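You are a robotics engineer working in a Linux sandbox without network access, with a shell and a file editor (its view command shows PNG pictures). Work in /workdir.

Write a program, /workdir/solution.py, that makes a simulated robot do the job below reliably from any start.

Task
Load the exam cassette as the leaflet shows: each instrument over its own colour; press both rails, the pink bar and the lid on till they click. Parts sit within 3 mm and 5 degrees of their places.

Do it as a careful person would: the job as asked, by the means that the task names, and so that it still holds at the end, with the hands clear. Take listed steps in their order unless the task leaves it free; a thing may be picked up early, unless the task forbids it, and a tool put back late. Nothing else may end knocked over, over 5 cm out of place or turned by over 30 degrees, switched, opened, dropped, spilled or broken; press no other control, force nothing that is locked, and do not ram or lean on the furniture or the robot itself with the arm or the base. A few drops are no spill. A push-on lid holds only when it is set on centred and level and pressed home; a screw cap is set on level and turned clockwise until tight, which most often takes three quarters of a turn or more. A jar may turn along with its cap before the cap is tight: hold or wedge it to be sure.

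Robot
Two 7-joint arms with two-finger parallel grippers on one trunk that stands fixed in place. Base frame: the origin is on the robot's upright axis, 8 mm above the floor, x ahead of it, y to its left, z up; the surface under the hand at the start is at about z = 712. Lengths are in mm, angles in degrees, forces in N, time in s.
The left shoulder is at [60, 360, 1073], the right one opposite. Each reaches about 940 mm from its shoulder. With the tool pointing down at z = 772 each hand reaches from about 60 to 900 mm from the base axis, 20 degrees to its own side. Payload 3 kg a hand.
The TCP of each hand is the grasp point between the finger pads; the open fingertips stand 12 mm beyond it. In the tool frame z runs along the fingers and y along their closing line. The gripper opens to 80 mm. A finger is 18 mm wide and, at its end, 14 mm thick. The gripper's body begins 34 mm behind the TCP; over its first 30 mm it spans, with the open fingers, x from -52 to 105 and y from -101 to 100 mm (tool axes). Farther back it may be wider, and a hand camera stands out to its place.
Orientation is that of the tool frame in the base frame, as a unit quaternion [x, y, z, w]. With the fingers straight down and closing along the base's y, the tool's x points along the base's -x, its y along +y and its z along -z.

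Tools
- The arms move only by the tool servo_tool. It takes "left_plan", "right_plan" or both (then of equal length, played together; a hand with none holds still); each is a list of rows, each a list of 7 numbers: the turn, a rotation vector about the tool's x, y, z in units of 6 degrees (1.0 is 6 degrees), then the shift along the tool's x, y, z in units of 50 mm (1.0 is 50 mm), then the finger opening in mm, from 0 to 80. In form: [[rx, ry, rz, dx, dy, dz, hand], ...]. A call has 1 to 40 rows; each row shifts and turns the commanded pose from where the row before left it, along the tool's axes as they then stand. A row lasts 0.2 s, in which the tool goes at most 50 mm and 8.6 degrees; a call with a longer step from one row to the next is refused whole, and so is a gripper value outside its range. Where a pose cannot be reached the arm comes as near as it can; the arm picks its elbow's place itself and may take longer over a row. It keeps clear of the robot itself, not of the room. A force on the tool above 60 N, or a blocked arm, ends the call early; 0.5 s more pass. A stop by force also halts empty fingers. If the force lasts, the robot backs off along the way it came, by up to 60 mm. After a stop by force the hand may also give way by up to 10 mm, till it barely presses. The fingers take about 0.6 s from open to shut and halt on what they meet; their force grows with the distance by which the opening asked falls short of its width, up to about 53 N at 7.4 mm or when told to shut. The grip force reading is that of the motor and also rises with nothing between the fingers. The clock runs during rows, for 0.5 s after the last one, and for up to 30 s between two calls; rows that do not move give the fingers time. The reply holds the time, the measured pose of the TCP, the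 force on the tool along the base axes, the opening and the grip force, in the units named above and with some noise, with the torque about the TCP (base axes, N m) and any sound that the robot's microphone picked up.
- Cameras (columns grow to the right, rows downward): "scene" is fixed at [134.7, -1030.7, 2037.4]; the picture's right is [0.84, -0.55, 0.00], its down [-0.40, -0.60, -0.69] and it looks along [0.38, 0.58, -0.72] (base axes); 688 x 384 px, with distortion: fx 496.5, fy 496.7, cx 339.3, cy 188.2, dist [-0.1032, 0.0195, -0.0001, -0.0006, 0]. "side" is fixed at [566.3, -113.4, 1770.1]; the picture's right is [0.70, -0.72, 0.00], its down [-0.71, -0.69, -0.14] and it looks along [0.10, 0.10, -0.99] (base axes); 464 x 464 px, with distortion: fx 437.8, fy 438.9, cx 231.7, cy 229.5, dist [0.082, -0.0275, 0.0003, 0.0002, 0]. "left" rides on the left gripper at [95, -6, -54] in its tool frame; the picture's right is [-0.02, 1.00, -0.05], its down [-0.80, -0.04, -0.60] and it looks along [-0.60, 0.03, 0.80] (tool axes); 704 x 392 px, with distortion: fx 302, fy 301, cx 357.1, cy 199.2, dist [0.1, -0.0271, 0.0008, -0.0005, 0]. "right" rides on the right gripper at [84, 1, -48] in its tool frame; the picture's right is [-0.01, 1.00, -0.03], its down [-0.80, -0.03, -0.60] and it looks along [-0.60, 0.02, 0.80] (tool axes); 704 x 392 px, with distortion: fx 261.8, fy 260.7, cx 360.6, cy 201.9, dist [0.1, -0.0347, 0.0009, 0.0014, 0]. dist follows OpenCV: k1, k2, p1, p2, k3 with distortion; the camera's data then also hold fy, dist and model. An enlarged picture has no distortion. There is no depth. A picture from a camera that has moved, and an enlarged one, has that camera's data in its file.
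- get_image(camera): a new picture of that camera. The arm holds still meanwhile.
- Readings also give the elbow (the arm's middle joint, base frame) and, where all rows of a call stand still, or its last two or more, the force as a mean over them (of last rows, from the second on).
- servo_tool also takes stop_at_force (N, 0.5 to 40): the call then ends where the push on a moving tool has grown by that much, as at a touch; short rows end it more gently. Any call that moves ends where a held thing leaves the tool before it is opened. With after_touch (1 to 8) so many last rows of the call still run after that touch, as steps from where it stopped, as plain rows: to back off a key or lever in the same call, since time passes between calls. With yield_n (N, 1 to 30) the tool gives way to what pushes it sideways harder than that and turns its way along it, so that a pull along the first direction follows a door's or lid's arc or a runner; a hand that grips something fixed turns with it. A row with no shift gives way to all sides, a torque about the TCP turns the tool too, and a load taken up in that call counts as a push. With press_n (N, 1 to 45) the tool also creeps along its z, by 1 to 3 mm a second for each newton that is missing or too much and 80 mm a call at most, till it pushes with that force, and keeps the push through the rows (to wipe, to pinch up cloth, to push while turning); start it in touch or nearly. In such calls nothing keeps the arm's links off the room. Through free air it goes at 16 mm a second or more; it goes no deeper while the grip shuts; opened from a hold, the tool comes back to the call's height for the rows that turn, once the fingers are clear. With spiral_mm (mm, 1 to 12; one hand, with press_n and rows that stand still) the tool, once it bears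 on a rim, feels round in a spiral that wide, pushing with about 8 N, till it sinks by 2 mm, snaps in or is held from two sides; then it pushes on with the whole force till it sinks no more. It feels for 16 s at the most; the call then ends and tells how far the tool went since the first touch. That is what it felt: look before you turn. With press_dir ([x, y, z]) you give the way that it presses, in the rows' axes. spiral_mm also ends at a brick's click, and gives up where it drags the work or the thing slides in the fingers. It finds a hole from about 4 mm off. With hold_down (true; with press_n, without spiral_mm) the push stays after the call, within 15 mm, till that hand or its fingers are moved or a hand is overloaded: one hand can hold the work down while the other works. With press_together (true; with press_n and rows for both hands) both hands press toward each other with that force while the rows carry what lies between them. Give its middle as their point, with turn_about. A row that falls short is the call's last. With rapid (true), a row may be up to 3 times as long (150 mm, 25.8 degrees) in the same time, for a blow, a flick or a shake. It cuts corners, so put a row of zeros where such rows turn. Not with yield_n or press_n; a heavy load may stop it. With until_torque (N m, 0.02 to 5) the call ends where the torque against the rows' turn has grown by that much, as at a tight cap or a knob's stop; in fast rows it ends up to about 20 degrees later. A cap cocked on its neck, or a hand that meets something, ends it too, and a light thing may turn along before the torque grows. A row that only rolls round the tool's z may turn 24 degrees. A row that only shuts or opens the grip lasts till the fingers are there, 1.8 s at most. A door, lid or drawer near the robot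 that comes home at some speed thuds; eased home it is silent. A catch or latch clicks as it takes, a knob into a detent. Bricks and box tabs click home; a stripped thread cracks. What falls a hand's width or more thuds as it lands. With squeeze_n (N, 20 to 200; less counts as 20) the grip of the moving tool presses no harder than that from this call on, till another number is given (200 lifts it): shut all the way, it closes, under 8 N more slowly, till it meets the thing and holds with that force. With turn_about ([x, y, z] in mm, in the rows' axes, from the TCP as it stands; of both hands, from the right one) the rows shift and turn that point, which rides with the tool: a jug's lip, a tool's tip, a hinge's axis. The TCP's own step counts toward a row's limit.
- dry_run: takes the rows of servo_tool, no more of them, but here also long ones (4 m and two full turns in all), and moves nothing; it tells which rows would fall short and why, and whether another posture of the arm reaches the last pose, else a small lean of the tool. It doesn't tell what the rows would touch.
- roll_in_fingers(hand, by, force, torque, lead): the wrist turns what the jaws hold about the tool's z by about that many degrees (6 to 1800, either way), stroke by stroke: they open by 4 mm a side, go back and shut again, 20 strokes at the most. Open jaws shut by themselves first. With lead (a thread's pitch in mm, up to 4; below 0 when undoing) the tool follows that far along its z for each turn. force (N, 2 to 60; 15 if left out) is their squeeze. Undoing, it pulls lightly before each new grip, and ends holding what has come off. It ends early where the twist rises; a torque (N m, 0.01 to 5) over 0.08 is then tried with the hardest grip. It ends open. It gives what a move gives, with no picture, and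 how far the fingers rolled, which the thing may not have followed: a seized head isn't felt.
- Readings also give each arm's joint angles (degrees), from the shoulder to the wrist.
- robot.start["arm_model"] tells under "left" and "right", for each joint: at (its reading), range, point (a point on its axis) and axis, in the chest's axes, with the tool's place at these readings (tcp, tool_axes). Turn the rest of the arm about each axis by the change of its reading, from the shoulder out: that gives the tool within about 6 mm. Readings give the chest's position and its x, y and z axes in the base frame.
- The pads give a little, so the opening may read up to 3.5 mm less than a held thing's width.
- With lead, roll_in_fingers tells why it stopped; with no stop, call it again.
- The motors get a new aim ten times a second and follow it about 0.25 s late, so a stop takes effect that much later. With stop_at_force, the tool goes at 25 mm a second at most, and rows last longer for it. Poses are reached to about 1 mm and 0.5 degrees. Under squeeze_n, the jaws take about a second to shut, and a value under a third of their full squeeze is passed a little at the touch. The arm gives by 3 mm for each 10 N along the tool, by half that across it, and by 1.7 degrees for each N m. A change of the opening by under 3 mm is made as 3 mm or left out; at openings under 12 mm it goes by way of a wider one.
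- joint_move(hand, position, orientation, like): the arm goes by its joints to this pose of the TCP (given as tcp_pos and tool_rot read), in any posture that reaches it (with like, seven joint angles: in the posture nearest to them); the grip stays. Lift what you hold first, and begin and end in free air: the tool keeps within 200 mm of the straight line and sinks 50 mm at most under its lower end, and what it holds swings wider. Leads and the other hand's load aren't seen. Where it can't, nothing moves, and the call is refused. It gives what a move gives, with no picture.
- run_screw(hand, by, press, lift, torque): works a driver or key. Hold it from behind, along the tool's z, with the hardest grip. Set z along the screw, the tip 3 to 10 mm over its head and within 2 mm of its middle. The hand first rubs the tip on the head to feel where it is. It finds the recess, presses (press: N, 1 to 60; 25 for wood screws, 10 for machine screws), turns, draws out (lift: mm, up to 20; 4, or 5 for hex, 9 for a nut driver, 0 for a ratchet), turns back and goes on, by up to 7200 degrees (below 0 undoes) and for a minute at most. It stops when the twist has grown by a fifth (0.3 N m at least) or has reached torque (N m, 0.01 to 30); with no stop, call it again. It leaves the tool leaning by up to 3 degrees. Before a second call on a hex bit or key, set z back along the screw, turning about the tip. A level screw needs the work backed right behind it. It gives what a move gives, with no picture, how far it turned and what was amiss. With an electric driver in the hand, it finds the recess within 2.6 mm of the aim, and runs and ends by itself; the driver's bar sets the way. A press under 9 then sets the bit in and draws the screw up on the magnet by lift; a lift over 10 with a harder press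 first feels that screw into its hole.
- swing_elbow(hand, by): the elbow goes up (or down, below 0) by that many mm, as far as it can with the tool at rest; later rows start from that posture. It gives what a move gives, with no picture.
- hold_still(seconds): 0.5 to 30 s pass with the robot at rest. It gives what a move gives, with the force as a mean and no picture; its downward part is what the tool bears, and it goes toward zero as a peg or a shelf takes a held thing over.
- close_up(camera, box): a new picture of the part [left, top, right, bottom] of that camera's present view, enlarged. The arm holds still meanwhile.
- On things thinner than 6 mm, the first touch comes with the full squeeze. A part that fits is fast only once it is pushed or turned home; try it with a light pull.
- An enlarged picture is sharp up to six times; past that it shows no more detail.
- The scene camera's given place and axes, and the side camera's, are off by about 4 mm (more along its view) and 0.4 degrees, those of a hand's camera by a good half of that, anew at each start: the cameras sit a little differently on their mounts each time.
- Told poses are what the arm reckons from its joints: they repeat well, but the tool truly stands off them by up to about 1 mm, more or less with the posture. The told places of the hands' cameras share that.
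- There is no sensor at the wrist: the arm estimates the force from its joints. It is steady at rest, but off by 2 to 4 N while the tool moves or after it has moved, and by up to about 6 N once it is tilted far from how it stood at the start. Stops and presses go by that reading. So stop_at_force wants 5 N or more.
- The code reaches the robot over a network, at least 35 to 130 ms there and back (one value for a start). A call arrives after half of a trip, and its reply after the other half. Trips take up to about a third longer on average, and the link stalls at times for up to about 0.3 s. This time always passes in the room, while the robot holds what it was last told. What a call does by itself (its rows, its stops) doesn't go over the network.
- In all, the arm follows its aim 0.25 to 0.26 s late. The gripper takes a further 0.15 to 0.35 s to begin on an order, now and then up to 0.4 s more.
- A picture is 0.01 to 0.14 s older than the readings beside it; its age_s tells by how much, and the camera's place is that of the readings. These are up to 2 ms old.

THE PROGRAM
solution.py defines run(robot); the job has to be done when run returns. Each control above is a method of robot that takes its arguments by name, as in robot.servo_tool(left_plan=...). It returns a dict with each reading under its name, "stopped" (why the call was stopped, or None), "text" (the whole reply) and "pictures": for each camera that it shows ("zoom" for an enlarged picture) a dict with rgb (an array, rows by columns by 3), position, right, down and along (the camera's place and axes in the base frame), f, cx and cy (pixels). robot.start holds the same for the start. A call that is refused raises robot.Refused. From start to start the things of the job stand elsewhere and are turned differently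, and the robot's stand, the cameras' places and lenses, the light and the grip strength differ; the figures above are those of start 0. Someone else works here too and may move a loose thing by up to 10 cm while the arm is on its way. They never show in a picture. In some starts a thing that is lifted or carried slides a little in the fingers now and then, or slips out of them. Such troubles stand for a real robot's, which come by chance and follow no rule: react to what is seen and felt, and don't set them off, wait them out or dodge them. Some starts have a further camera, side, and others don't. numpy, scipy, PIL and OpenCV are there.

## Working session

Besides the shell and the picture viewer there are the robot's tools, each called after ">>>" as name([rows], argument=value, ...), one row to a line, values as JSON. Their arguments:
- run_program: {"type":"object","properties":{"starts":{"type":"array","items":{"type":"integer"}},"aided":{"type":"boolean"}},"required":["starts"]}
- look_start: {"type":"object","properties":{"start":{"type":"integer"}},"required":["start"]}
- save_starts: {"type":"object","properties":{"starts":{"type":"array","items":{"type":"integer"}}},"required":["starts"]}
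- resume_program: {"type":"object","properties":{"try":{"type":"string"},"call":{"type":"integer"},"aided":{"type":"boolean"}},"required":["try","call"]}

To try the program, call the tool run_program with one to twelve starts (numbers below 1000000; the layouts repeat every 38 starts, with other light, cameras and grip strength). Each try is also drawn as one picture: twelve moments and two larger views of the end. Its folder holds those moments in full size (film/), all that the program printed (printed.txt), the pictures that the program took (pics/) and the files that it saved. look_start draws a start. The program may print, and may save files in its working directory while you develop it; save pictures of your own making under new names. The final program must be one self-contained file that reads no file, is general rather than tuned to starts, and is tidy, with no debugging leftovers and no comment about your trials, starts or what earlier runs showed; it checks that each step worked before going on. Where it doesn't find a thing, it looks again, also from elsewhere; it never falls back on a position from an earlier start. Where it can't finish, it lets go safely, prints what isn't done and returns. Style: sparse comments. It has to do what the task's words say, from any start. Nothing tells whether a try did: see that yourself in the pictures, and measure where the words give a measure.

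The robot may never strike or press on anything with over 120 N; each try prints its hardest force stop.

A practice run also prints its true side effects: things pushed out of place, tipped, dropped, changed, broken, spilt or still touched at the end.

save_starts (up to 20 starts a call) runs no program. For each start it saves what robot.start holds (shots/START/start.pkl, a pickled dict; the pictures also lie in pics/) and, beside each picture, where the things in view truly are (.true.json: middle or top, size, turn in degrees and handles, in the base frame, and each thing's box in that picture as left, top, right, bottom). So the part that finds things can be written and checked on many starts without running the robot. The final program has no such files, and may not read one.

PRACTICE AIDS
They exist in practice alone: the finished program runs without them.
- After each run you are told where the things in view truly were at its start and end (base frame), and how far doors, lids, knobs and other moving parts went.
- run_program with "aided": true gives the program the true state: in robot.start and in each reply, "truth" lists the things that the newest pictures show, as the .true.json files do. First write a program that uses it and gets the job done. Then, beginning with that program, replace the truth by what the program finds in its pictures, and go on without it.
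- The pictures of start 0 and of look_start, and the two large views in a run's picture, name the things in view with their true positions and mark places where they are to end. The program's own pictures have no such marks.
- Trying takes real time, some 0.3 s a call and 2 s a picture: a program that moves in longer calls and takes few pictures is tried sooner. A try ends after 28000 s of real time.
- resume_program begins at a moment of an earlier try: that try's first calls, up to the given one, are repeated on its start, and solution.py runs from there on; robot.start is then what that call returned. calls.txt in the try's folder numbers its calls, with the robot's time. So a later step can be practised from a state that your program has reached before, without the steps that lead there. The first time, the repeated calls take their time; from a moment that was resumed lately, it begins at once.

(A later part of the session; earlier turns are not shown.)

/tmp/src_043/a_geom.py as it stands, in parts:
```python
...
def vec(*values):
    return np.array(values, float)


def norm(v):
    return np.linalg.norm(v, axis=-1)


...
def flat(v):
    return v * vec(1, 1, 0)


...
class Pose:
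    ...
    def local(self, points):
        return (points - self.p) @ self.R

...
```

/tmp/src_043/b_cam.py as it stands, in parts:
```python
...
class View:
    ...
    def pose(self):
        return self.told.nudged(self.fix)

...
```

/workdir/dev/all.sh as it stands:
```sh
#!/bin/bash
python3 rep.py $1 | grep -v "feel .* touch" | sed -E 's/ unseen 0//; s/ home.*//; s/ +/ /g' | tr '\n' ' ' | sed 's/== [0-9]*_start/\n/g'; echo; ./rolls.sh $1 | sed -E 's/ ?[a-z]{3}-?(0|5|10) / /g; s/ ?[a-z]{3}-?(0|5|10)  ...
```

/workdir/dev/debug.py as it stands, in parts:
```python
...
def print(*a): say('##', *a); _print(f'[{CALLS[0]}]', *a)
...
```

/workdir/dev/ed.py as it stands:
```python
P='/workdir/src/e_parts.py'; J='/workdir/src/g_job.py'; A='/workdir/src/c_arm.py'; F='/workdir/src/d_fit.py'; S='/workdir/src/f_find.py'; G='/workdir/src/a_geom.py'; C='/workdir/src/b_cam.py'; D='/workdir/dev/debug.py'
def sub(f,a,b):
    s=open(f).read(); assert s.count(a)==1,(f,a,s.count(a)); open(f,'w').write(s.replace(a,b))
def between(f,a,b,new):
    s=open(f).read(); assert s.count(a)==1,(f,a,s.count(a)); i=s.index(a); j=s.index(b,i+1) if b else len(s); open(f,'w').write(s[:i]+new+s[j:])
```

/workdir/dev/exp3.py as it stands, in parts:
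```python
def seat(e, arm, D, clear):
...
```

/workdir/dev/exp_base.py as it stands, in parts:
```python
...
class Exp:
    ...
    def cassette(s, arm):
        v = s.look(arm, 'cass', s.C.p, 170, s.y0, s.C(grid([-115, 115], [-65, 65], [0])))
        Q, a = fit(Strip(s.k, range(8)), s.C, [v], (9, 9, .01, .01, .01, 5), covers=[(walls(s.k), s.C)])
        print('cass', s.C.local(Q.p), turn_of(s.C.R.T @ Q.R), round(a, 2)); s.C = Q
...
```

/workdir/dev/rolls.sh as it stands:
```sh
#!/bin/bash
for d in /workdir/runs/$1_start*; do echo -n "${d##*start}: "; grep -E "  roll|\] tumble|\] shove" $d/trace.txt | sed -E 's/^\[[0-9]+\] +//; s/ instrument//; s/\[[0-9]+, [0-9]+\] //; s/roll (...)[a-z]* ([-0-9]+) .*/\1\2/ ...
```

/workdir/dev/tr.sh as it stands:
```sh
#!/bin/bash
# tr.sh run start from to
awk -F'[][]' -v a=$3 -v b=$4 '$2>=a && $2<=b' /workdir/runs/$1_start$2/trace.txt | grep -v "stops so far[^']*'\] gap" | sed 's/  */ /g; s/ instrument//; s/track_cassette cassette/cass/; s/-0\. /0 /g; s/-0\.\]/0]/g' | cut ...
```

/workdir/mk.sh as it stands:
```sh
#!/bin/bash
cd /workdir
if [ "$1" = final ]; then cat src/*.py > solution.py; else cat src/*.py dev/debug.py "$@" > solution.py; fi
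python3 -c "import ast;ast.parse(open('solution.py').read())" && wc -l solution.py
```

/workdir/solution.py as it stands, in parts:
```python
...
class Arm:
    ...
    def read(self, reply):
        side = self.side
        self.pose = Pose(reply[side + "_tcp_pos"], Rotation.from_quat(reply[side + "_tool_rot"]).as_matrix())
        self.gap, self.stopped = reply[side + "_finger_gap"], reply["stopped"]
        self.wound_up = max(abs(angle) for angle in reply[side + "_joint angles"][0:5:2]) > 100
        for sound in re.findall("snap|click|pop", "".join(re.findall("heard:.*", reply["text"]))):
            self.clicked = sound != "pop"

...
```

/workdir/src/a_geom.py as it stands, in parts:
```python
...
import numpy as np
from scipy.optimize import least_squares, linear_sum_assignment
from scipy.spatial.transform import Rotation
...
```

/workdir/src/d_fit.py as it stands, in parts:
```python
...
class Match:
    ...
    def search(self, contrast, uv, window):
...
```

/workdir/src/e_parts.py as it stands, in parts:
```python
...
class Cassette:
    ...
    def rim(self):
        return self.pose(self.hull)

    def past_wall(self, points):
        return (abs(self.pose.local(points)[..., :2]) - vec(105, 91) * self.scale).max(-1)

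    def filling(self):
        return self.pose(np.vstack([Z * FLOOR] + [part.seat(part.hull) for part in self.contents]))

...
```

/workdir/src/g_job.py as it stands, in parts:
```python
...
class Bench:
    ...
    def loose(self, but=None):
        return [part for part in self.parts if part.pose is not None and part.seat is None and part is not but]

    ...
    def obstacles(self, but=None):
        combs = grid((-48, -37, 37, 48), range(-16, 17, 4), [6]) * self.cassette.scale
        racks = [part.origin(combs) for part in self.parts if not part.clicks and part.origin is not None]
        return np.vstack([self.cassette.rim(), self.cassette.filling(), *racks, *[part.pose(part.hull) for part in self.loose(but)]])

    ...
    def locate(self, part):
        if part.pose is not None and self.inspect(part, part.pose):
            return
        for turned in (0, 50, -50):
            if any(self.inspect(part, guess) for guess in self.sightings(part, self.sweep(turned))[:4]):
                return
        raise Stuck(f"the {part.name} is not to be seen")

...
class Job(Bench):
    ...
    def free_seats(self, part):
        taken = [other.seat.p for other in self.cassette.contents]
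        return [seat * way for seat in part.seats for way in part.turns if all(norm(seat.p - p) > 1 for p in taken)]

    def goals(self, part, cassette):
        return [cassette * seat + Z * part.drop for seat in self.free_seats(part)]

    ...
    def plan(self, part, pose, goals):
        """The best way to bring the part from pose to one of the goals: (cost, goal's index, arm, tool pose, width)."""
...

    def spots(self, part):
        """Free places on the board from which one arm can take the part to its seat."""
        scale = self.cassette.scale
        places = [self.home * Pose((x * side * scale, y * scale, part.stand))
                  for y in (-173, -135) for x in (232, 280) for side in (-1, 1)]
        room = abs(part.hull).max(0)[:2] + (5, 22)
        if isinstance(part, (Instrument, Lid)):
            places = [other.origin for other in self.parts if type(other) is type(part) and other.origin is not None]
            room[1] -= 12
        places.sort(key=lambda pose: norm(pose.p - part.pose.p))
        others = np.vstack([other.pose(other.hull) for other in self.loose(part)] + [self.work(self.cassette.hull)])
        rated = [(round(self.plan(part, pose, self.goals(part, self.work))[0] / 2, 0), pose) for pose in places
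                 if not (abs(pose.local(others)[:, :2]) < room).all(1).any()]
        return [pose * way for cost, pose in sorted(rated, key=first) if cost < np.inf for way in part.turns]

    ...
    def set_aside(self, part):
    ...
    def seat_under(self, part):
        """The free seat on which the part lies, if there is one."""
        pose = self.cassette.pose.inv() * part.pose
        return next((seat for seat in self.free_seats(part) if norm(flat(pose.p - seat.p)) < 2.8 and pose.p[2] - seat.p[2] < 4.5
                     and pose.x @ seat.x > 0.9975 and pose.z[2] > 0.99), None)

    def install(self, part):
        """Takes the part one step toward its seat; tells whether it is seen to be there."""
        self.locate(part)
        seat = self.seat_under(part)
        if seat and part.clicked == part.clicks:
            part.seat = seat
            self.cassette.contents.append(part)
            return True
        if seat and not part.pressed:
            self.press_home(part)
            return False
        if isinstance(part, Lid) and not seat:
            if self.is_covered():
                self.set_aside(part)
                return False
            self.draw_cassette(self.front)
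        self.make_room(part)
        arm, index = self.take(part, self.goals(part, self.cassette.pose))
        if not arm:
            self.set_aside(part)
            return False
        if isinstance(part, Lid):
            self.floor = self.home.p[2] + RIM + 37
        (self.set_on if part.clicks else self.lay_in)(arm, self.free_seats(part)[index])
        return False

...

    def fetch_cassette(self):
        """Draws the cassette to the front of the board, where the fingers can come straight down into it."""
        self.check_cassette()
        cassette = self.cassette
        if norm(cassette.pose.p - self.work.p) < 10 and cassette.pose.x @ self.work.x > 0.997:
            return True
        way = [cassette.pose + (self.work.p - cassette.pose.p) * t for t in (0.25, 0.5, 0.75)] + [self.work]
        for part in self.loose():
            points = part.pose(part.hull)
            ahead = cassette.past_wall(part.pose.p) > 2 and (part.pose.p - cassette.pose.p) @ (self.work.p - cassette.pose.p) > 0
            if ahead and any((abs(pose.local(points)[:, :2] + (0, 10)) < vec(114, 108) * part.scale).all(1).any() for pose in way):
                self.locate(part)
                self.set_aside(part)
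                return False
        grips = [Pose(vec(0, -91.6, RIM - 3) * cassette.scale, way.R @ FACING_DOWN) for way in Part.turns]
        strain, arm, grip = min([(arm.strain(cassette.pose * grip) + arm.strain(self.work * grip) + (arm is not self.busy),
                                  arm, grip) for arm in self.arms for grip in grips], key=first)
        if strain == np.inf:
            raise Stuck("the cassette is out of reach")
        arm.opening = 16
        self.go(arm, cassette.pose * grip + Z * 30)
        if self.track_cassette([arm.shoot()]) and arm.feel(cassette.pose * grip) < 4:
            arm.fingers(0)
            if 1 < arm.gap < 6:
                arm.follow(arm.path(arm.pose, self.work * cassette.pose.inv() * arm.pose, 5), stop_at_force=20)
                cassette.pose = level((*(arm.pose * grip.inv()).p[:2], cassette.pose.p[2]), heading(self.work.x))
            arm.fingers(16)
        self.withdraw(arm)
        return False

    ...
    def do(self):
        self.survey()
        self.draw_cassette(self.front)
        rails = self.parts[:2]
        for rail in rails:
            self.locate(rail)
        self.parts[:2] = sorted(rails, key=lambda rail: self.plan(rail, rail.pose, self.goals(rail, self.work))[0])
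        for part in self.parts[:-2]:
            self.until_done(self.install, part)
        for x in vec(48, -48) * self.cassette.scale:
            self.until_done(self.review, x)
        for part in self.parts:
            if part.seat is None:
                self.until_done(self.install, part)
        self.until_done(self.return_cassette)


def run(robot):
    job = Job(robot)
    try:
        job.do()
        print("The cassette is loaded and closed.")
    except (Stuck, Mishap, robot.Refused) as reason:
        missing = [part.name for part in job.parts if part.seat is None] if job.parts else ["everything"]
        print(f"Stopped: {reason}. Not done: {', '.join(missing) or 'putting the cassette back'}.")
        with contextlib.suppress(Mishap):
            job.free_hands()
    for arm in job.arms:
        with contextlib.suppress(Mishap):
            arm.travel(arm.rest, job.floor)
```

>>> run_program(starts=[213,215,216,217,218,219], aided=true)

```text
start 213: the program ran to its end; ended at 1049 s after 625 calls; force stops 0; side effects: none; picture: runs/048_start213/film.png
truly, at the start (base frame, mm): mouth mirror middle [828.0, 134.0, 748.0], turned -102.0 degrees; sickle explorer middle [838.0, 228.0, 748.0], turned -102.0 degrees; pocket gauge middle [804.0, 75.0, 748.0], turned -102.0 degrees; gum curette middle [851.0, 290.0, 748.0], turned 78.0 degrees; spoon excavator middle [831.0, 198.0, 748.0], turned -102.0 degrees; amalgam packer middle [811.0, 106.0, 748.0], turned -102.0 degrees; liner applicator middle [844.0, 259.0, 748.0], turned 78.0 degrees; composite paddle middle [824.0, 167.0, 748.0], turned -102.0 degrees; notched rail middle [567.0, -303.0, 745.0], turned 75.0 degrees; notched rail middle [530.0, -283.0, 734.0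], turned 69.0 degrees; hold-down bar middle [665.0, 42.0, 741.0], turned -106.0 degrees; slotted cassette lid middle [760.0, -330.0, 749.0], turned -102.0 degrees; cassette set-up board middle [764.0, -68.0, 741.0], turned -102.0 degrees; exam cassette middle [787.0, -73.0, 754.0], turned -102.0 degrees
truly, at the end (base frame, mm): sickle explorer middle [800.0, -18.0, 752.0], turned -102.0 degrees; pocket gauge middle [794.0, -39.0, 752.0], turned -102.0 degrees; gum curette middle [790.0, -61.0, 752.0], turned 78.0 degrees; spoon excavator middle [785.0, -84.0, 752.0], turned -102.0 degrees; amalgam packer middle [780.0, -106.0, 752.0], turned -102.0 degrees; composite paddle middle [772.0, -151.0, 752.0], turned -102.0 degrees; notched rail middle [826.0, -81.0, 748.0], turned 78.0 degrees; notched rail middle [747.0, -64.0, 748.0], turned 78.0 degrees; slotted cassette lid middle [786.0, -73.0, 778.0], turned 78.0 degrees
[48] Trying again: the pink bar is no longer where it was.
[107] Trying again: drop.
[162] Trying again: drop.
[220] Trying again: drop.
[271] Trying again: drop.
[553] Trying again: drop.
[619] The cassette is loaded and closed.

start 215: the program ran to its end; ended at 1049 s after 654 calls; force stops 0; side effects: none; picture: runs/048_start215/film.png
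truly, at the start (base frame, mm): mouth mirror middle [838.0, 125.0, 740.0], turned -99.0 degrees; sickle explorer middle [848.0, 253.0, 740.0], turned -99.0 degrees; pocket gauge middle [818.0, 63.0, 740.0], turned -99.0 degrees; gum curette middle [853.0, 284.0, 740.0], turned 81.0 degrees; spoon excavator middle [838.0, 189.0, 740.0], turned -99.0 degrees; amalgam packer middle [823.0, 95.0, 740.0], turned -99.0 degrees; liner applicator middle [843.0, 221.0, 740.0], turned -99.0 degrees; composite paddle middle [833.0, 158.0, 740.0], turned -99.0 degrees; notched rail middle [587.0, -352.0, 733.0], turned 88.0 degrees; notched rail middle [660.0, -330.0, 737.0], turned -99.0 degrees; hold-down bar middle [626.0, 53.0, 725.0], turned 81.0 degrees; slotted cassette lid middle [796.0, -352.0, 741.0], turned -99.0 degrees; cassette set-up board middle [784.0, -85.0, 733.0], turned -99.0 degrees; exam cassette middle [808.0, -89.0, 746.0], turned -99.0 degrees
truly, at the end (base frame, mm): mouth mirror middle [829.0, -10.0, 744.0], turned 81.0 degrees; sickle explorer middle [816.0, -31.0, 744.0], turned -99.0 degrees; pocket gauge middle [812.0, -54.0, 744.0], turned -99.0 degrees; gum curette middle [809.0, -77.0, 744.0], turned 81.0 degrees; spoon excavator middle [805.0, -100.0, 744.0], turned -99.0 degrees; amalgam packer middle [801.0, -123.0, 744.0], turned -99.0 degrees; composite paddle middle [793.0, -169.0, 744.0], turned -100.0 degrees; notched rail middle [766.0, -82.0, 741.0], turned 81.0 degrees; notched rail middle [847.0, -95.0, 741.0], turned -99.0 degrees; slotted cassette lid middle [806.0, -89.0, 771.0], turned -99.0 degrees
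[90] Trying again: drop.
[127] Trying again: the rail slipped out.
[181] Trying again: drop.
[225] Trying again: drop.
[519] Trying again: drop.
[533] Trying again: the pink bar slipped out.
[587] Trying again: drop.
[648] The cassette is loaded and closed.

start 216: the program ran to its end; ended at 927 s after 577 calls; force stops 0; side effects: none; picture: runs/048_start216/film.png
truly, at the start (base frame, mm): mouth mirror middle [742.0, 278.0, 744.0], turned -79.0 degrees; sickle explorer middle [715.0, 366.0, 744.0], turned -79.0 degrees; pocket gauge middle [743.0, 216.0, 744.0], turned -79.0 degrees; gum curette middle [704.0, 426.0, 744.0], turned -79.0 degrees; spoon excavator middle [721.0, 336.0, 744.0], turned -79.0 degrees; amalgam packer middle [738.0, 246.0, 744.0], turned -79.0 degrees; liner applicator middle [710.0, 396.0, 744.0], turned 101.0 degrees; composite paddle middle [726.0, 306.0, 744.0], turned -79.0 degrees; notched rail middle [684.0, -196.0, 741.0], turned -79.0 degrees; notched rail middle [728.0, -188.0, 741.0], turned -79.0 degrees; hold-down bar middle [653.0, 6.0, 737.0], turned 116.0 degrees; slotted cassette lid middle [857.0, -164.0, 745.0], turned -79.0 degrees
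truly, at the end (base frame, mm): mouth mirror middle [777.0, 154.0, 748.0], turned 101.0 degrees; sickle explorer middle [772.0, 130.0, 748.0], turned -79.0 degrees; pocket gauge middle [776.0, 108.0, 748.0], turned -79.0 degrees; gum curette middle [780.0, 86.0, 748.0], turned -79.0 degrees; spoon excavator middle [785.0, 65.0, 748.0], turned -79.0 degrees; amalgam packer middle [789.0, 43.0, 748.0], turned -79.0 degrees; liner applicator middle [793.0, 21.0, 748.0], turned 101.0 degrees; composite paddle middle [796.0, -1.0, 748.0], turned -79.0 degrees; notched rail middle [821.0, 83.0, 744.0], turned -79.0 degrees; notched rail middle [744.0, 68.0, 744.0], turned -79.0 degrees; slotted cassette lid middle [783.0, 76.0, 773.0], turned 101.0 degrees
[90] Trying again: drop.
[123] Trying again: the rail slipped out.
[176] Trying again: drop.
[455] Trying again: drop.
[506] Trying again: drop.
[571] The cassette is loaded and closed.

start 217: the program ran to its end; ended at 1182 s after 686 calls; force stops 0; side effects: none; picture: runs/048_start217/film.png
truly, at the start (base frame, mm): mouth mirror middle [767.0, 159.0, 741.0], turned -82.0 degrees; sickle explorer middle [737.0, 288.0, 741.0], turned -82.0 degrees; pocket gauge middle [766.0, 93.0, 741.0], turned -82.0 degrees; gum curette middle [742.0, 255.0, 741.0], turned 98.0 degrees; spoon excavator middle [747.0, 223.0, 741.0], turned -82.0 degrees; amalgam packer middle [761.0, 125.0, 741.0], turned -82.0 degrees; liner applicator middle [733.0, 320.0, 741.0], turned -82.0 degrees; composite paddle middle [751.0, 190.0, 741.0], turned -82.0 degrees; notched rail middle [683.0, -349.0, 737.0], turned 98.0 degrees; notched rail middle [671.0, -407.0, 733.0], turned 97.0 degrees; hold-down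 bar middle [596.0, 97.0, 733.0], turned -90.0 degrees; slotted cassette lid middle [871.0, -322.0, 741.0], turned -82.0 degrees; exam cassette middle [803.0, -60.0, 746.0], turned -82.0 degrees; cassette set-up board middle [778.0, -63.0, 733.0], turned -82.0 degrees
truly, at the end (base frame, mm): sickle explorer middle [792.0, 0.0, 745.0], turned -81.0 degrees; pocket gauge middle [796.0, -23.0, 745.0], turned -81.0 degrees; gum curette middle [801.0, -47.0, 745.0], turned 98.0 degrees; spoon excavator middle [803.0, -70.0, 745.0], turned -82.0 degrees; amalgam packer middle [805.0, -94.0, 745.0], turned -82.0 degrees; liner applicator middle [810.0, -118.0, 745.0], turned -81.0 degrees; composite paddle middle [813.0, -141.0, 745.0], turned -81.0 degrees; notched rail middle [759.0, -65.0, 741.0], turned 98.0 degrees; notched rail middle [843.0, -52.0, 741.0], turned 98.0 degrees; hold-down bar middle [801.0, -58.0, 757.0], turned -82.0 degrees; slotted cassette lid middle [801.0, -58.0, 772.0], turned 98.0 degrees
[102] Trying again: drop.
[173] Trying again: drop.
[228] Trying again: drop.
[284] Trying again: drop.
[354] Trying again: drop.
[569] Trying again: drop.
[630] Trying again: drop.
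[680] The cassette is loaded and closed.

start 218: the program ran to its end; ended at 1045 s after 618 calls; force stops 0; side effects: none; picture: runs/048_start218/film.png
truly, at the start (base frame, mm): mouth mirror middle [756.0, 305.0, 733.0], turned -79.0 degrees; sickle explorer middle [726.0, 400.0, 733.0], turned 101.0 degrees; pocket gauge middle [757.0, 238.0, 733.0], turned -79.0 degrees; gum curette middle [714.0, 465.0, 733.0], turned 101.0 degrees; spoon excavator middle [733.0, 368.0, 733.0], turned -79.0 degrees; amalgam packer middle [751.0, 271.0, 733.0], turned -79.0 degrees; liner applicator middle [720.0, 433.0, 733.0], turned 101.0 degrees; composite paddle middle [739.0, 336.0, 733.0], turned -79.0 degrees; notched rail middle [630.0, 33.0, 726.0], turned -86.0 degrees; notched rail middle [742.0, -198.0, 729.0], turned -79.0 degrees; hold-down bar middle [684.0, -253.0, 725.0], turned 97.0 degrees; slotted cassette lid middle [881.0, -171.0, 734.0], turned -79.0 degrees
truly, at the end (base frame, mm): mouth mirror middle [797.0, 171.0, 737.0], turned -79.0 degrees; sickle explorer middle [791.0, 145.0, 737.0], turned 101.0 degrees; pocket gauge middle [795.0, 122.0, 737.0], turned -79.0 degrees; gum curette middle [799.0, 98.0, 737.0], turned 100.0 degrees; spoon excavator middle [804.0, 75.0, 737.0], turned -80.0 degrees; amalgam packer middle [809.0, 51.0, 737.0], turned -80.0 degrees; liner applicator middle [812.0, 27.0, 737.0], turned 100.0 degrees; notched rail middle [843.0, 94.0, 733.0], turned -80.0 degrees; notched rail middle [759.0, 79.0, 733.0], turned -80.0 degrees; slotted cassette lid middle [801.0, 86.0, 765.0], turned -80.0 degrees
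[108] Trying again: drop.
[159] Trying again: drop.
[211] Trying again: drop.
[472] Trying again: drop.
[486] Trying again: the pink bar slipped out.
[540] Trying again: drop.
[612] The cassette is loaded and closed.

start 219: the program ran to its end; ended at 961 s after 562 calls; force stops 0; side effects: none; picture: runs/048_start219/film.png
truly, at the start (base frame, mm): mouth mirror middle [778.0, -47.0, 734.0], turned -96.0 degrees; sickle explorer middle [781.0, 84.0, 734.0], turned -96.0 degrees; pocket gauge middle [761.0, -110.0, 734.0], turned -96.0 degrees; gum curette middle [777.0, 52.0, 734.0], turned -96.0 degrees; spoon excavator middle [774.0, 19.0, 734.0], turned -96.0 degrees; amalgam packer middle [764.0, -78.0, 734.0], turned -96.0 degrees; liner applicator middle [784.0, 117.0, 734.0], turned 84.0 degrees; composite paddle middle [771.0, -13.0, 734.0], turned -96.0 degrees; notched rail middle [563.0, -504.0, 730.0], turned 88.0 degrees; notched rail middle [623.0, -520.0, 730.0], turned -96.0 degrees; hold-down bar middle [599.0, -170.0, 726.0], turned -110.0 degrees; slotted cassette lid middle [762.0, -534.0, 735.0], turned -96.0 degrees; cassette set-up board middle [735.0, -263.0, 726.0], turned -96.0 degrees; exam cassette middle [760.0, -266.0, 740.0], turned -96.0 degrees
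truly, at the end (base frame, mm): mouth mirror middle [781.0, -182.0, 738.0], turned 85.0 degrees; sickle explorer middle [767.0, -204.0, 738.0], turned -96.0 degrees; pocket gauge middle [766.0, -229.0, 738.0], turned -96.0 degrees; gum curette middle [762.0, -252.0, 738.0], turned -95.0 degrees; spoon excavator middle [758.0, -276.0, 738.0], turned -96.0 degrees; amalgam packer middle [758.0, -299.0, 738.0], turned -96.0 degrees; liner applicator middle [755.0, -323.0, 738.0], turned 84.0 degrees; composite paddle middle [754.0, -346.0, 738.0], turned -96.0 degrees; notched rail middle [803.0, -268.0, 734.0], turned 84.0 degrees; notched rail middle [719.0, -260.0, 734.0], turned -96.0 degrees; slotted cassette lid middle [761.0, -264.0, 765.0], turned -96.0 degrees; cassette set-up board middle [735.0, -263.0, 726.0], turned -96.0 degrees; exam cassette middle [761.0, -264.0, 740.0], turned -96.0 degrees
[86] Trying again: drop.
[152] Trying again: drop.
[191] Trying again: drop.
[228] Trying again: drop.
[405] Trying again: drop.
[472] Trying again: drop.
[486] Trying again: the pink bar slipped out.
[556] The cassette is loaded and closed.
```

```bash
cd /workdir/dev; grep -h SCORE ../runs/048_*/trace.txt; ./rolls.sh 048 | sed -E 's/ ?[a-z]{3}-?(0|5|10) / /g; s/ ?[a-z]{3}-?(0|5|10) / /g; s/ +/ /g'; ./tr.sh 048 215 112 128 200| grep -v settle | tail -9; echo; ./tr.sh 048 215 520 534 200| grep -v settle | tail -8; echo;  ./tr.sh 048 216 108 124 200| tail -8; echo; ./tr.sh 048 218 474 487 200 | tail -8
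```

```text
[621] SCORE (2.7, 0, 'paddle') (2.3, 0, 'explorer') yaw 0 unseen 0 home [ 0.3 -0.6]
[650] SCORE (2.0, 1, 'applicator') (1.3, 0, 'curette') yaw 1 unseen 0 home [ 0.2 -1.7]
[573] SCORE (2.0, 0, 'paddle') (1.4, 0, 'curette') yaw 0 unseen 0 home [-0.3 -1.2]
[682] SCORE (2.0, 0, 'curette') (1.7, 1, 'explorer') yaw 1 unseen 0 home [-1.8 -1.5]
[614] SCORE (1.8, 0, 'packer') (1.7, 0, 'paddle') yaw 1 unseen 0 home [ 1.7 -0.5]
[558] SCORE (1.9, 0, 'paddle') (1.8, 0, 'excavator') yaw 1 unseen 0 home [-1.7  1. ]
213: red45 ora45 Tred1 ora45 Tora1 
215: red45 ora-135 Tred1 ora-135 Tora-1 ora-90 Tora-1 
216: red55 Tred1 red45 Tred1 red20 
217: Sblu-3.1 ora45 Tora1 
218: ora45 Tora1 
219: 
[121] seat_under rail False [295.3 -7.9 -6.4] [91.9 5.8 5.6]
[121] pick rail [ 293.3 -177.6 6.7] yaw 187 tilt 92 strain 0.0 right lean 0 yaw 88 at [-70. 0. 8.4]
[123] fit pick rail [123] 0.99 x1 [-0.2 0. 0.1] [0 0.1 0 ]
[124] feel right pick 0.4 [-0.1 0. 0.4]
[125] feel right pick -0.2 [ 0.7 -0.2 -0.2]
[126] fingers right 0 17.7 [-0.2 0. -0.1] [-0.5 -0.2 0. ]
[126] hand_over right
[127] text right ['stopped in row 4 (right hand): the held thing left the tool; the commanded pose is now the measured one'] gap 0.0
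[127] ## Trying again: the rail slipped out.

[527] seat_under pink bar False [-140.6 -26.3 3.1] [-0.4 15.4 -1. ]
[527] pick pink bar [-141.4 -153.3 31.8] yaw 178 tilt 15 strain 0.0 left lean 15 yaw -101 at [-31.1 0. 9.7]
[529] fit pick pink bar [529] 0.99 x1 [0.8 0.5 0. ] [ 0. 0 0.]
[530] feel left pick -0.3 [ 0.3 0.3 -0.3]
[531] feel left pick -0.4 [ 0.5 -0.2 -0.4]
[532] fingers left 0 12.9 [ 0.7 -0.5 0. ] [0. 0. 0.]
[533] text left ['stopped in row 5 (left hand): the held thing left the tool; the commanded pose is now the measured one'] gap 0.0
[533] ## Trying again: the pink bar slipped out.

[117] seat_under rail False [251.1 -23.9 -3.6] [0 0.1 -0.3]
[117] pick rail [ 250.1 -103.2 8.9] yaw 180 tilt 0 strain 0.0 right lean 0 yaw 100 at [0 0 7.2]
[119] fit pick rail [119] 0.90 x1 [0.3 0.1 0. ] [ 0. 0 0]
[120] feel right pick 0.1 [0. 0.8 0.1]
[121] feel right pick 0.4 [ 0.3 -0.6 0.4]
[122] fingers right 0 10.5 [0.1 0.1 0. ] [-0.1 -0.1 0 ]
[123] text right ['stopped in row 5 (right hand): the held thing left the tool; the commanded pose is now the measured one'] gap 0.0
[123] ## Trying again: the rail slipped out.

[480] seat_under pink bar False [19. -3.2 7.7] [ 0.1 4.3 -0.3]
[480] pick pink bar [ 18.9 -132.8 37.3] yaw 180 tilt 4 strain 0.0 right lean 4 yaw 100 at [-32. 0. 9.7]
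[482] fit pick pink bar [482] 1.00 x1 [0 0.3 0 ] [ 0. 0. 0]
[483] feel right pick -0.1 [-0.3 -0.2 -0.1]
[484] feel right pick -0.4 [ 0.5 0.1 -0.4]
[485] fingers right 0 12.9 [ 0.1 -0.5 -1.3] [ 0. 0 -0.1]
[486] text right ['stopped in row 5 (right hand): the held thing left the tool; the commanded pose is now the measured one'] gap 0.0
[486] ## Trying again: the pink bar slipped out.
```

```bash
cd /workdir/dev; cat > bias.py <<'E'
import glob,re,sys,collections,numpy as np
D=collections.defaultdict(list)
for run in sys.argv[1:]:
  for d in glob.glob(f'../runs/{run}_*/trace.txt'):
    last={}
    for l in open(d):
        m=re.search(r'roll (\w+) instrument \[.*\] (\S+) (\S+) shift (\S+) true (\S+)',l)
        if m: last[m[1]]=(float(m[4]),float(m[5]),d.split('/')[2])
    for k,v in last.items(): D[k].append(v)
for k,v in D.items():
    a=np.array([x[:2] for x in v]); e=a[:,1]-a[:,0]
    print(f'{k:7s} n{len(a)} meas {a[:,0].mean():.2f}±{a[:,0].std():.2f} true {a[:,1].mean():.2f}±{a[:,1].std():.2f} err {e.mean():.2f}±{e.std():.2f}',[x for x in v if abs(x[1])>2.05])
E
python3 bias.py 040 041 043 044 046 047 048; grep "roll white\|roll orange" ../runs/048_start213/trace.txt ../runs/044_start204/trace.txt | cut -c8-
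```

```text
blue    n40 meas 0.25±0.69 true 0.47±0.77 err 0.22±0.35 []
purple  n40 meas 0.24±0.65 true 0.30±0.80 err 0.06±0.34 []
black   n40 meas 0.05±0.65 true 0.10±0.82 err 0.04±0.39 []
white   n40 meas 0.10±0.84 true 0.15±1.03 err 0.05±0.39 []
red     n40 meas 0.13±0.86 true 0.30±0.84 err 0.17±0.33 []
orange  n40 meas 0.22±0.66 true 0.43±0.74 err 0.22±0.37 [(1.5, 2.1, '048_start213')]
yellow  n40 meas 0.52±0.64 true 0.64±0.62 err 0.12±0.39 [(1.2, 2.1, '041_start206')]
green   n40 meas 0.22±0.52 true 0.31±0.52 err 0.09±0.39 []
/048_start213/trace.txt:[448]   roll white instrument [442, 448] -5 0.79 shift 1.8 true 1.9
/048_start213/trace.txt:[464]   roll orange instrument [456, 462] 45 0.86 shift 1.5 true 2.1
/048_start213/trace.txt:[484]   roll orange instrument [476, 482] 45 0.89 shift 1.7 true 2.1
/048_start213/trace.txt:[504]   roll orange instrument [496, 502] 0 0.89 shift 1.5 true 2.1
/044_start204/trace.txt:[562]   roll white instrument [554, 562] -5 0.72 shift -1.2 true -1.7
/044_start204/trace.txt:[582]   roll orange instrument [572, 580] 0 0.76 shift 1.0 true 1.0
/044_start204/trace.txt:[606]   roll orange instrument [596, 604] -10 0.79 shift 1.0 true 1.0
```

```bash
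cd /workdir; cp -r src /tmp/src_048; ./mk.sh final; python3 - <<'E'
import ast,re,collections
s=open('solution.py').read(); t=ast.parse(s)
defs=set(); uses=collections.Counter()
for n in ast.walk(t):
    if isinstance(n,(ast.FunctionDef,ast.ClassDef)): defs.add(n.name)
    elif isinstance(n,ast.Name): (defs.add(n.id) if isinstance(n.ctx,ast.Store) else uses.update([n.id]))
    elif isinstance(n,ast.Attribute): (defs.add(n.attr) if isinstance(n.ctx,ast.Store) else uses.update([n.attr]))
    elif isinstance(n,ast.alias): defs.add(n.asname or n.name)
print('unused',[d for d in defs if not uses[d]])
for f in ast.walk(t):
    if isinstance(f,ast.FunctionDef):
        L={n.id for n in ast.walk(f) if isinstance(n,ast.Name) and isinstance(n.ctx,ast.Load)}
        S={n.id for n in ast.walk(f) if isinstance(n,ast.Name) and isinstance(n.ctx,ast.Store)}|{a.arg for a in f.args.args}
        if S-L-{'_','self'}: print(f.name,S-L-{'_','self'})
print('long',[(i+1,len(l)) for i,l in enumerate(s.split('\n')) if len(l)>126])
print([l for l in s.split('\n') if re.search(r'truth|open\(|print\(|\bstart \d|trial|debug',l)])
E
grep -n '#\|"""' solution.py | cut -c1-150
```

```text
1635 solution.py
unused ['__call__', '_', 'least_squares', '__mul__', 'run', '__add__']
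edges {'eye', 'up'}
contrast {'view', 'pose'}
edges {'up'}
edges {'up'}
long [(974, 133), (1446, 128), (1525, 129), (1526, 131)]
['                print(f"Trying again: {mishap}.")', '        print("The cassette is loaded and closed.")', '        print(f"Stopped: {reason}. Not done: {\', \'.join(missing) or \'putting the cassette back\'}.")']
1:"""Loads the exam cassette: two rails, eight instruments, the hold-down bar and the lid."""
14:# ---------------------------------------------------------------- geometry
53:    """The shortest turn, as a rotation vector, that takes direction a to direction b."""
63:    """Points all over the top and the bottom of a box."""
73:    """Axes with x as given and z as near to the given one as it can be."""
119:# ---------------------------------------------------------------- cameras
139:    """The picture scaled so that its prevailing light grey becomes (1, 1, 1)."""
152:    """One picture, with the place of the camera and of the hand that carries it."""
190:        """A new view, enlarged to the given points if there are any."""
200:# ---------------------------------------------------------------- arms
213:    """A step went wrong in a way that calls for another look and another try."""
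217:    """Tool axes with the fingers along direction; at yaw 0 the camera is on the robot's side."""
222:    """About how far the hand, with its fingers if an opening is given, stays from the nearest of the points."""
259:        """The lean of the tool, its yaw within the wrist's range, and how far that is from mid-range."""
266:        """How awkward a tool pose is for this arm; infinite if it is out of reach."""
273:        """The least awkward tool pose whose camera sees target, with its strain."""
313:        """Goes to pose, with the hand and its load above floor on the way."""
321:        """Goes out of the other arm's way and brings the elbow back upright."""
329:        """Homes in on pose. The arm ignores tiny steps, so each correction goes by way of a larger one."""
343:        """Goes toward pose until something pushes back; tells how far from it the tool ends."""
349:        """Pushes down. The arm bends outward under load, so the push is aimed inward to come out straight."""
361:        """Notes that the fingers have shut on the part at pose, which centres it between them."""
367:# ---------------------------------------------------------------- fitting shapes to pictures
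370:    """Edge samples between a and b, as rows of point, tangent, outward direction and kind."""
377:    """Edge samples round a level rectangle with half sides a and b."""
386:    """A convex block, as rows (normal, offset) of its faces."""
391:    """Which of the sight lines from eye to points pass through a block."""
403:    """The blocks of the finger on the tool's +y side."""
410:    """Which points the view shows, given the fingers and covers, a list of (blocks, pose)."""
421:    """Where one view shows the edges of a shape, sought within window mm of their places."""
463:    """Robust Gauss-Newton steps; give is how far each unknown is expected to be from zero."""
481:    """The share of the visible edges that the views show at their places."""
492:    """The pose at which the views show the shape best, sought from each of poses, and how well they do."""
509:# ---------------------------------------------------------------- the kit (mm at scale 1)
528:    """Edges on a surface; steps gives, for each kind, the change of colour toward the inside."""
545:    """The lid's slots. A wide search would mistake one for its neighbour."""
562:    """A part, known by the coloured body that the fingers take: they close along its y, and its z is up."""
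603:        """The plainest of the poses in which the part looks the same."""
607:        """Ways to take the part from above, as (cost, tool pose, width), the plainest first."""
621:    """A body made of convex outlines in x and z, drawn out along y."""
655:        """The outline, and the creases where a face lit from above meets a shaded one."""
757:        """How far along its axis from pose the views show the handle's ends, and how clearly they do."""
773:        """How far about its axis from pose the views show the working end turned, and how clearly they do."""
793:        """The instrument's pose, if the views show bare metal in both its notches and its handle between them."""
802:    """The open cassette with what has been put into it. Its origin is under the middle of its floor."""
842:# ---------------------------------------------------------------- searching pictures
848:    """The view as seen from straight above, on the level of centre."""
856:    """The point nearest to the sight lines from the views through the points, and its distance from them."""
863:    """The empty cassette, if the view shows its row of eight colours."""
888:    """Level poses, with scores, at which the view shows a streak of the part's colour and size."""
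913:    """Rough poses of the part from the streaks that two views have in common."""
924:# ---------------------------------------------------------------- knowing where things are
931:    """The two arms, and what their cameras have shown of the kit."""
950:        """One view of each target, all taken by the arm and from the side that suit best."""
977:        """Measures the cassette from four sides, together with how the arm's camera really sits."""
1043:        """Views of the whole board."""
1048:        """The likeliest places of the part in the views, the best first."""
1089:        """Measures the part from two sides, if it lies near guess."""
1118:        """Poses from which to seek the part: as guessed, along streaks of its colour, or propped on the cassette."""
1131:        """A rail's teeth also fit whole notches off; gives the shifted pose that the views bear out best."""
1140:        """Rules out the print on the cassette's floor, and poses that pass through its walls."""
1166:        """Measures how the load sits in the fingers."""
1181:# ---------------------------------------------------------------- the job
1209:        """The best way to bring the part from pose to one of the goals: (cost, goal's index, arm, tool pose, width)."""
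1228:        """The (cost, index) of the goal that suits this hold best."""
1238:        """The same for a load that goes by way of the other hand."""
1244:        """Free places on the board from which one arm can take the part to its seat."""
1299:        """Poses of both tools at which the other hand takes the load by its other two faces."""
1314:        """Gives the load a quarter turn by passing it to the other hand."""
1339:        """Picks the part up for one of the goals, if it can; gives the arm that holds it and the goal's index."""
1360:        """Measures the load and its seat, and gives the tool pose that joins them."""
1370:        """Lowers an instrument over its notches as far as there is room for the fingers."""
1383:        """Sets a part on its seat, with no more of a push than the grip can bear."""
1402:        """Sets the fingertips on face, a pose on top of the part; gives the arm and whether they got there."""
1417:        """Presses on the part with the shut fingers until it clicks."""
1428:        """Slides an instrument along its notches under the fingertips."""
1435:        """Rolls an instrument onto its next facet, toward its y or -y, with the edge of the fingertips."""
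1444:        """The free seat on which the part lies, if there is one."""
1450:        """Takes the part one step toward its seat; tells whether it is seen to be there."""
1476:        """How far the loaded instruments have rolled, going by their working ends as seen from two sides."""
1486:        """Nudges one instrument that has rolled or slid in its notches; tells whether there was one."""
1500:        """Looks the instruments round x over: strays go off the list, and those that lie askew are put right."""
1517:        """Draws the cassette to the front of the board, where the fingers can come straight down into it."""
1551:        """Draws the cassette away from a part that has fallen right beside it."""
1562:        """Pushes the closed cassette back to where it stood."""
```

```bash
cd /workdir/dev; python3 - <<'E'
from ed import *
sub(G,"import least_squares, linear_sum_assignment","import linear_sum_assignment")
sub(J,'''        return np.vstack([self.cassette.rim(), self.cassette.filling(), *racks, *[part.pose(part.hull) for part in self.loose(but)]])''','''        loose = [part.pose(part.hull) for part in self.loose(but)]
        return np.vstack([self.cassette.rim(), self.cassette.filling(), *racks, *loose])''')
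between(J,'''        return next((seat for seat in self.free_seats(part)''','''    def install(''','''        for seat in self.free_seats(part):
            off = pose.p - seat.p
            if norm(flat(off)) < 2.8 and off[2] < 4.5 and pose.x @ seat.x > 0.9975 and pose.z[2] > 0.99:
                return seat
        return None

''')
between(J,'''        way = [cassette.pose + (self.work.p''','''        grips = [Pose(''','''        blocker = next(filter(self.bars_way, self.loose()), None)
        if blocker:
            self.locate(blocker)
            self.set_aside(blocker)
            return False
''')
sub(J,'''    def fetch_cassette(self):''','''    def bars_way(self, part):
        here, points = self.cassette.pose, part.pose(part.hull)
        way = self.work.p - here.p
        if self.cassette.past_wall(part.pose.p) < 2 or (part.pose.p - here.p) @ way < 0:
            return False
        stages = [here + way * t for t in (0.25, 0.5, 0.75)] + [self.work]
        return any((abs(pose.local(points)[:, :2] + (0, 10)) < vec(114, 108) * part.scale).all(1).any() for pose in stages)

    def fetch_cassette(self):''')
sub(J,'''        self.parts[:2] = sorted(rails, key=lambda rail: self.plan(rail, rail.pose, self.goals(rail, self.work))[0])
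''','''        self.parts[:2] = sorted(rails, key=lambda rail: self.effort(rail, rail.pose) if rail.pose else np.inf)
''')
sub(J,'''round(self.plan(part, pose, self.goals(part, self.work))[0] / 2, 0)''','''round(self.effort(part, pose) / 2, 0)''')
sub(J,'''    def spots(self, part):''','''    def effort(self, part, pose):
        return self.plan(part, pose, self.goals(part, self.work))[0]

    def spots(self, part):''')
sub(J,'''except (Stuck, Mishap, robot.Refused) as reason:''','''except Exception as reason:''')
E
cd ..; ./mk.sh
```

```text
1748 solution.py
```

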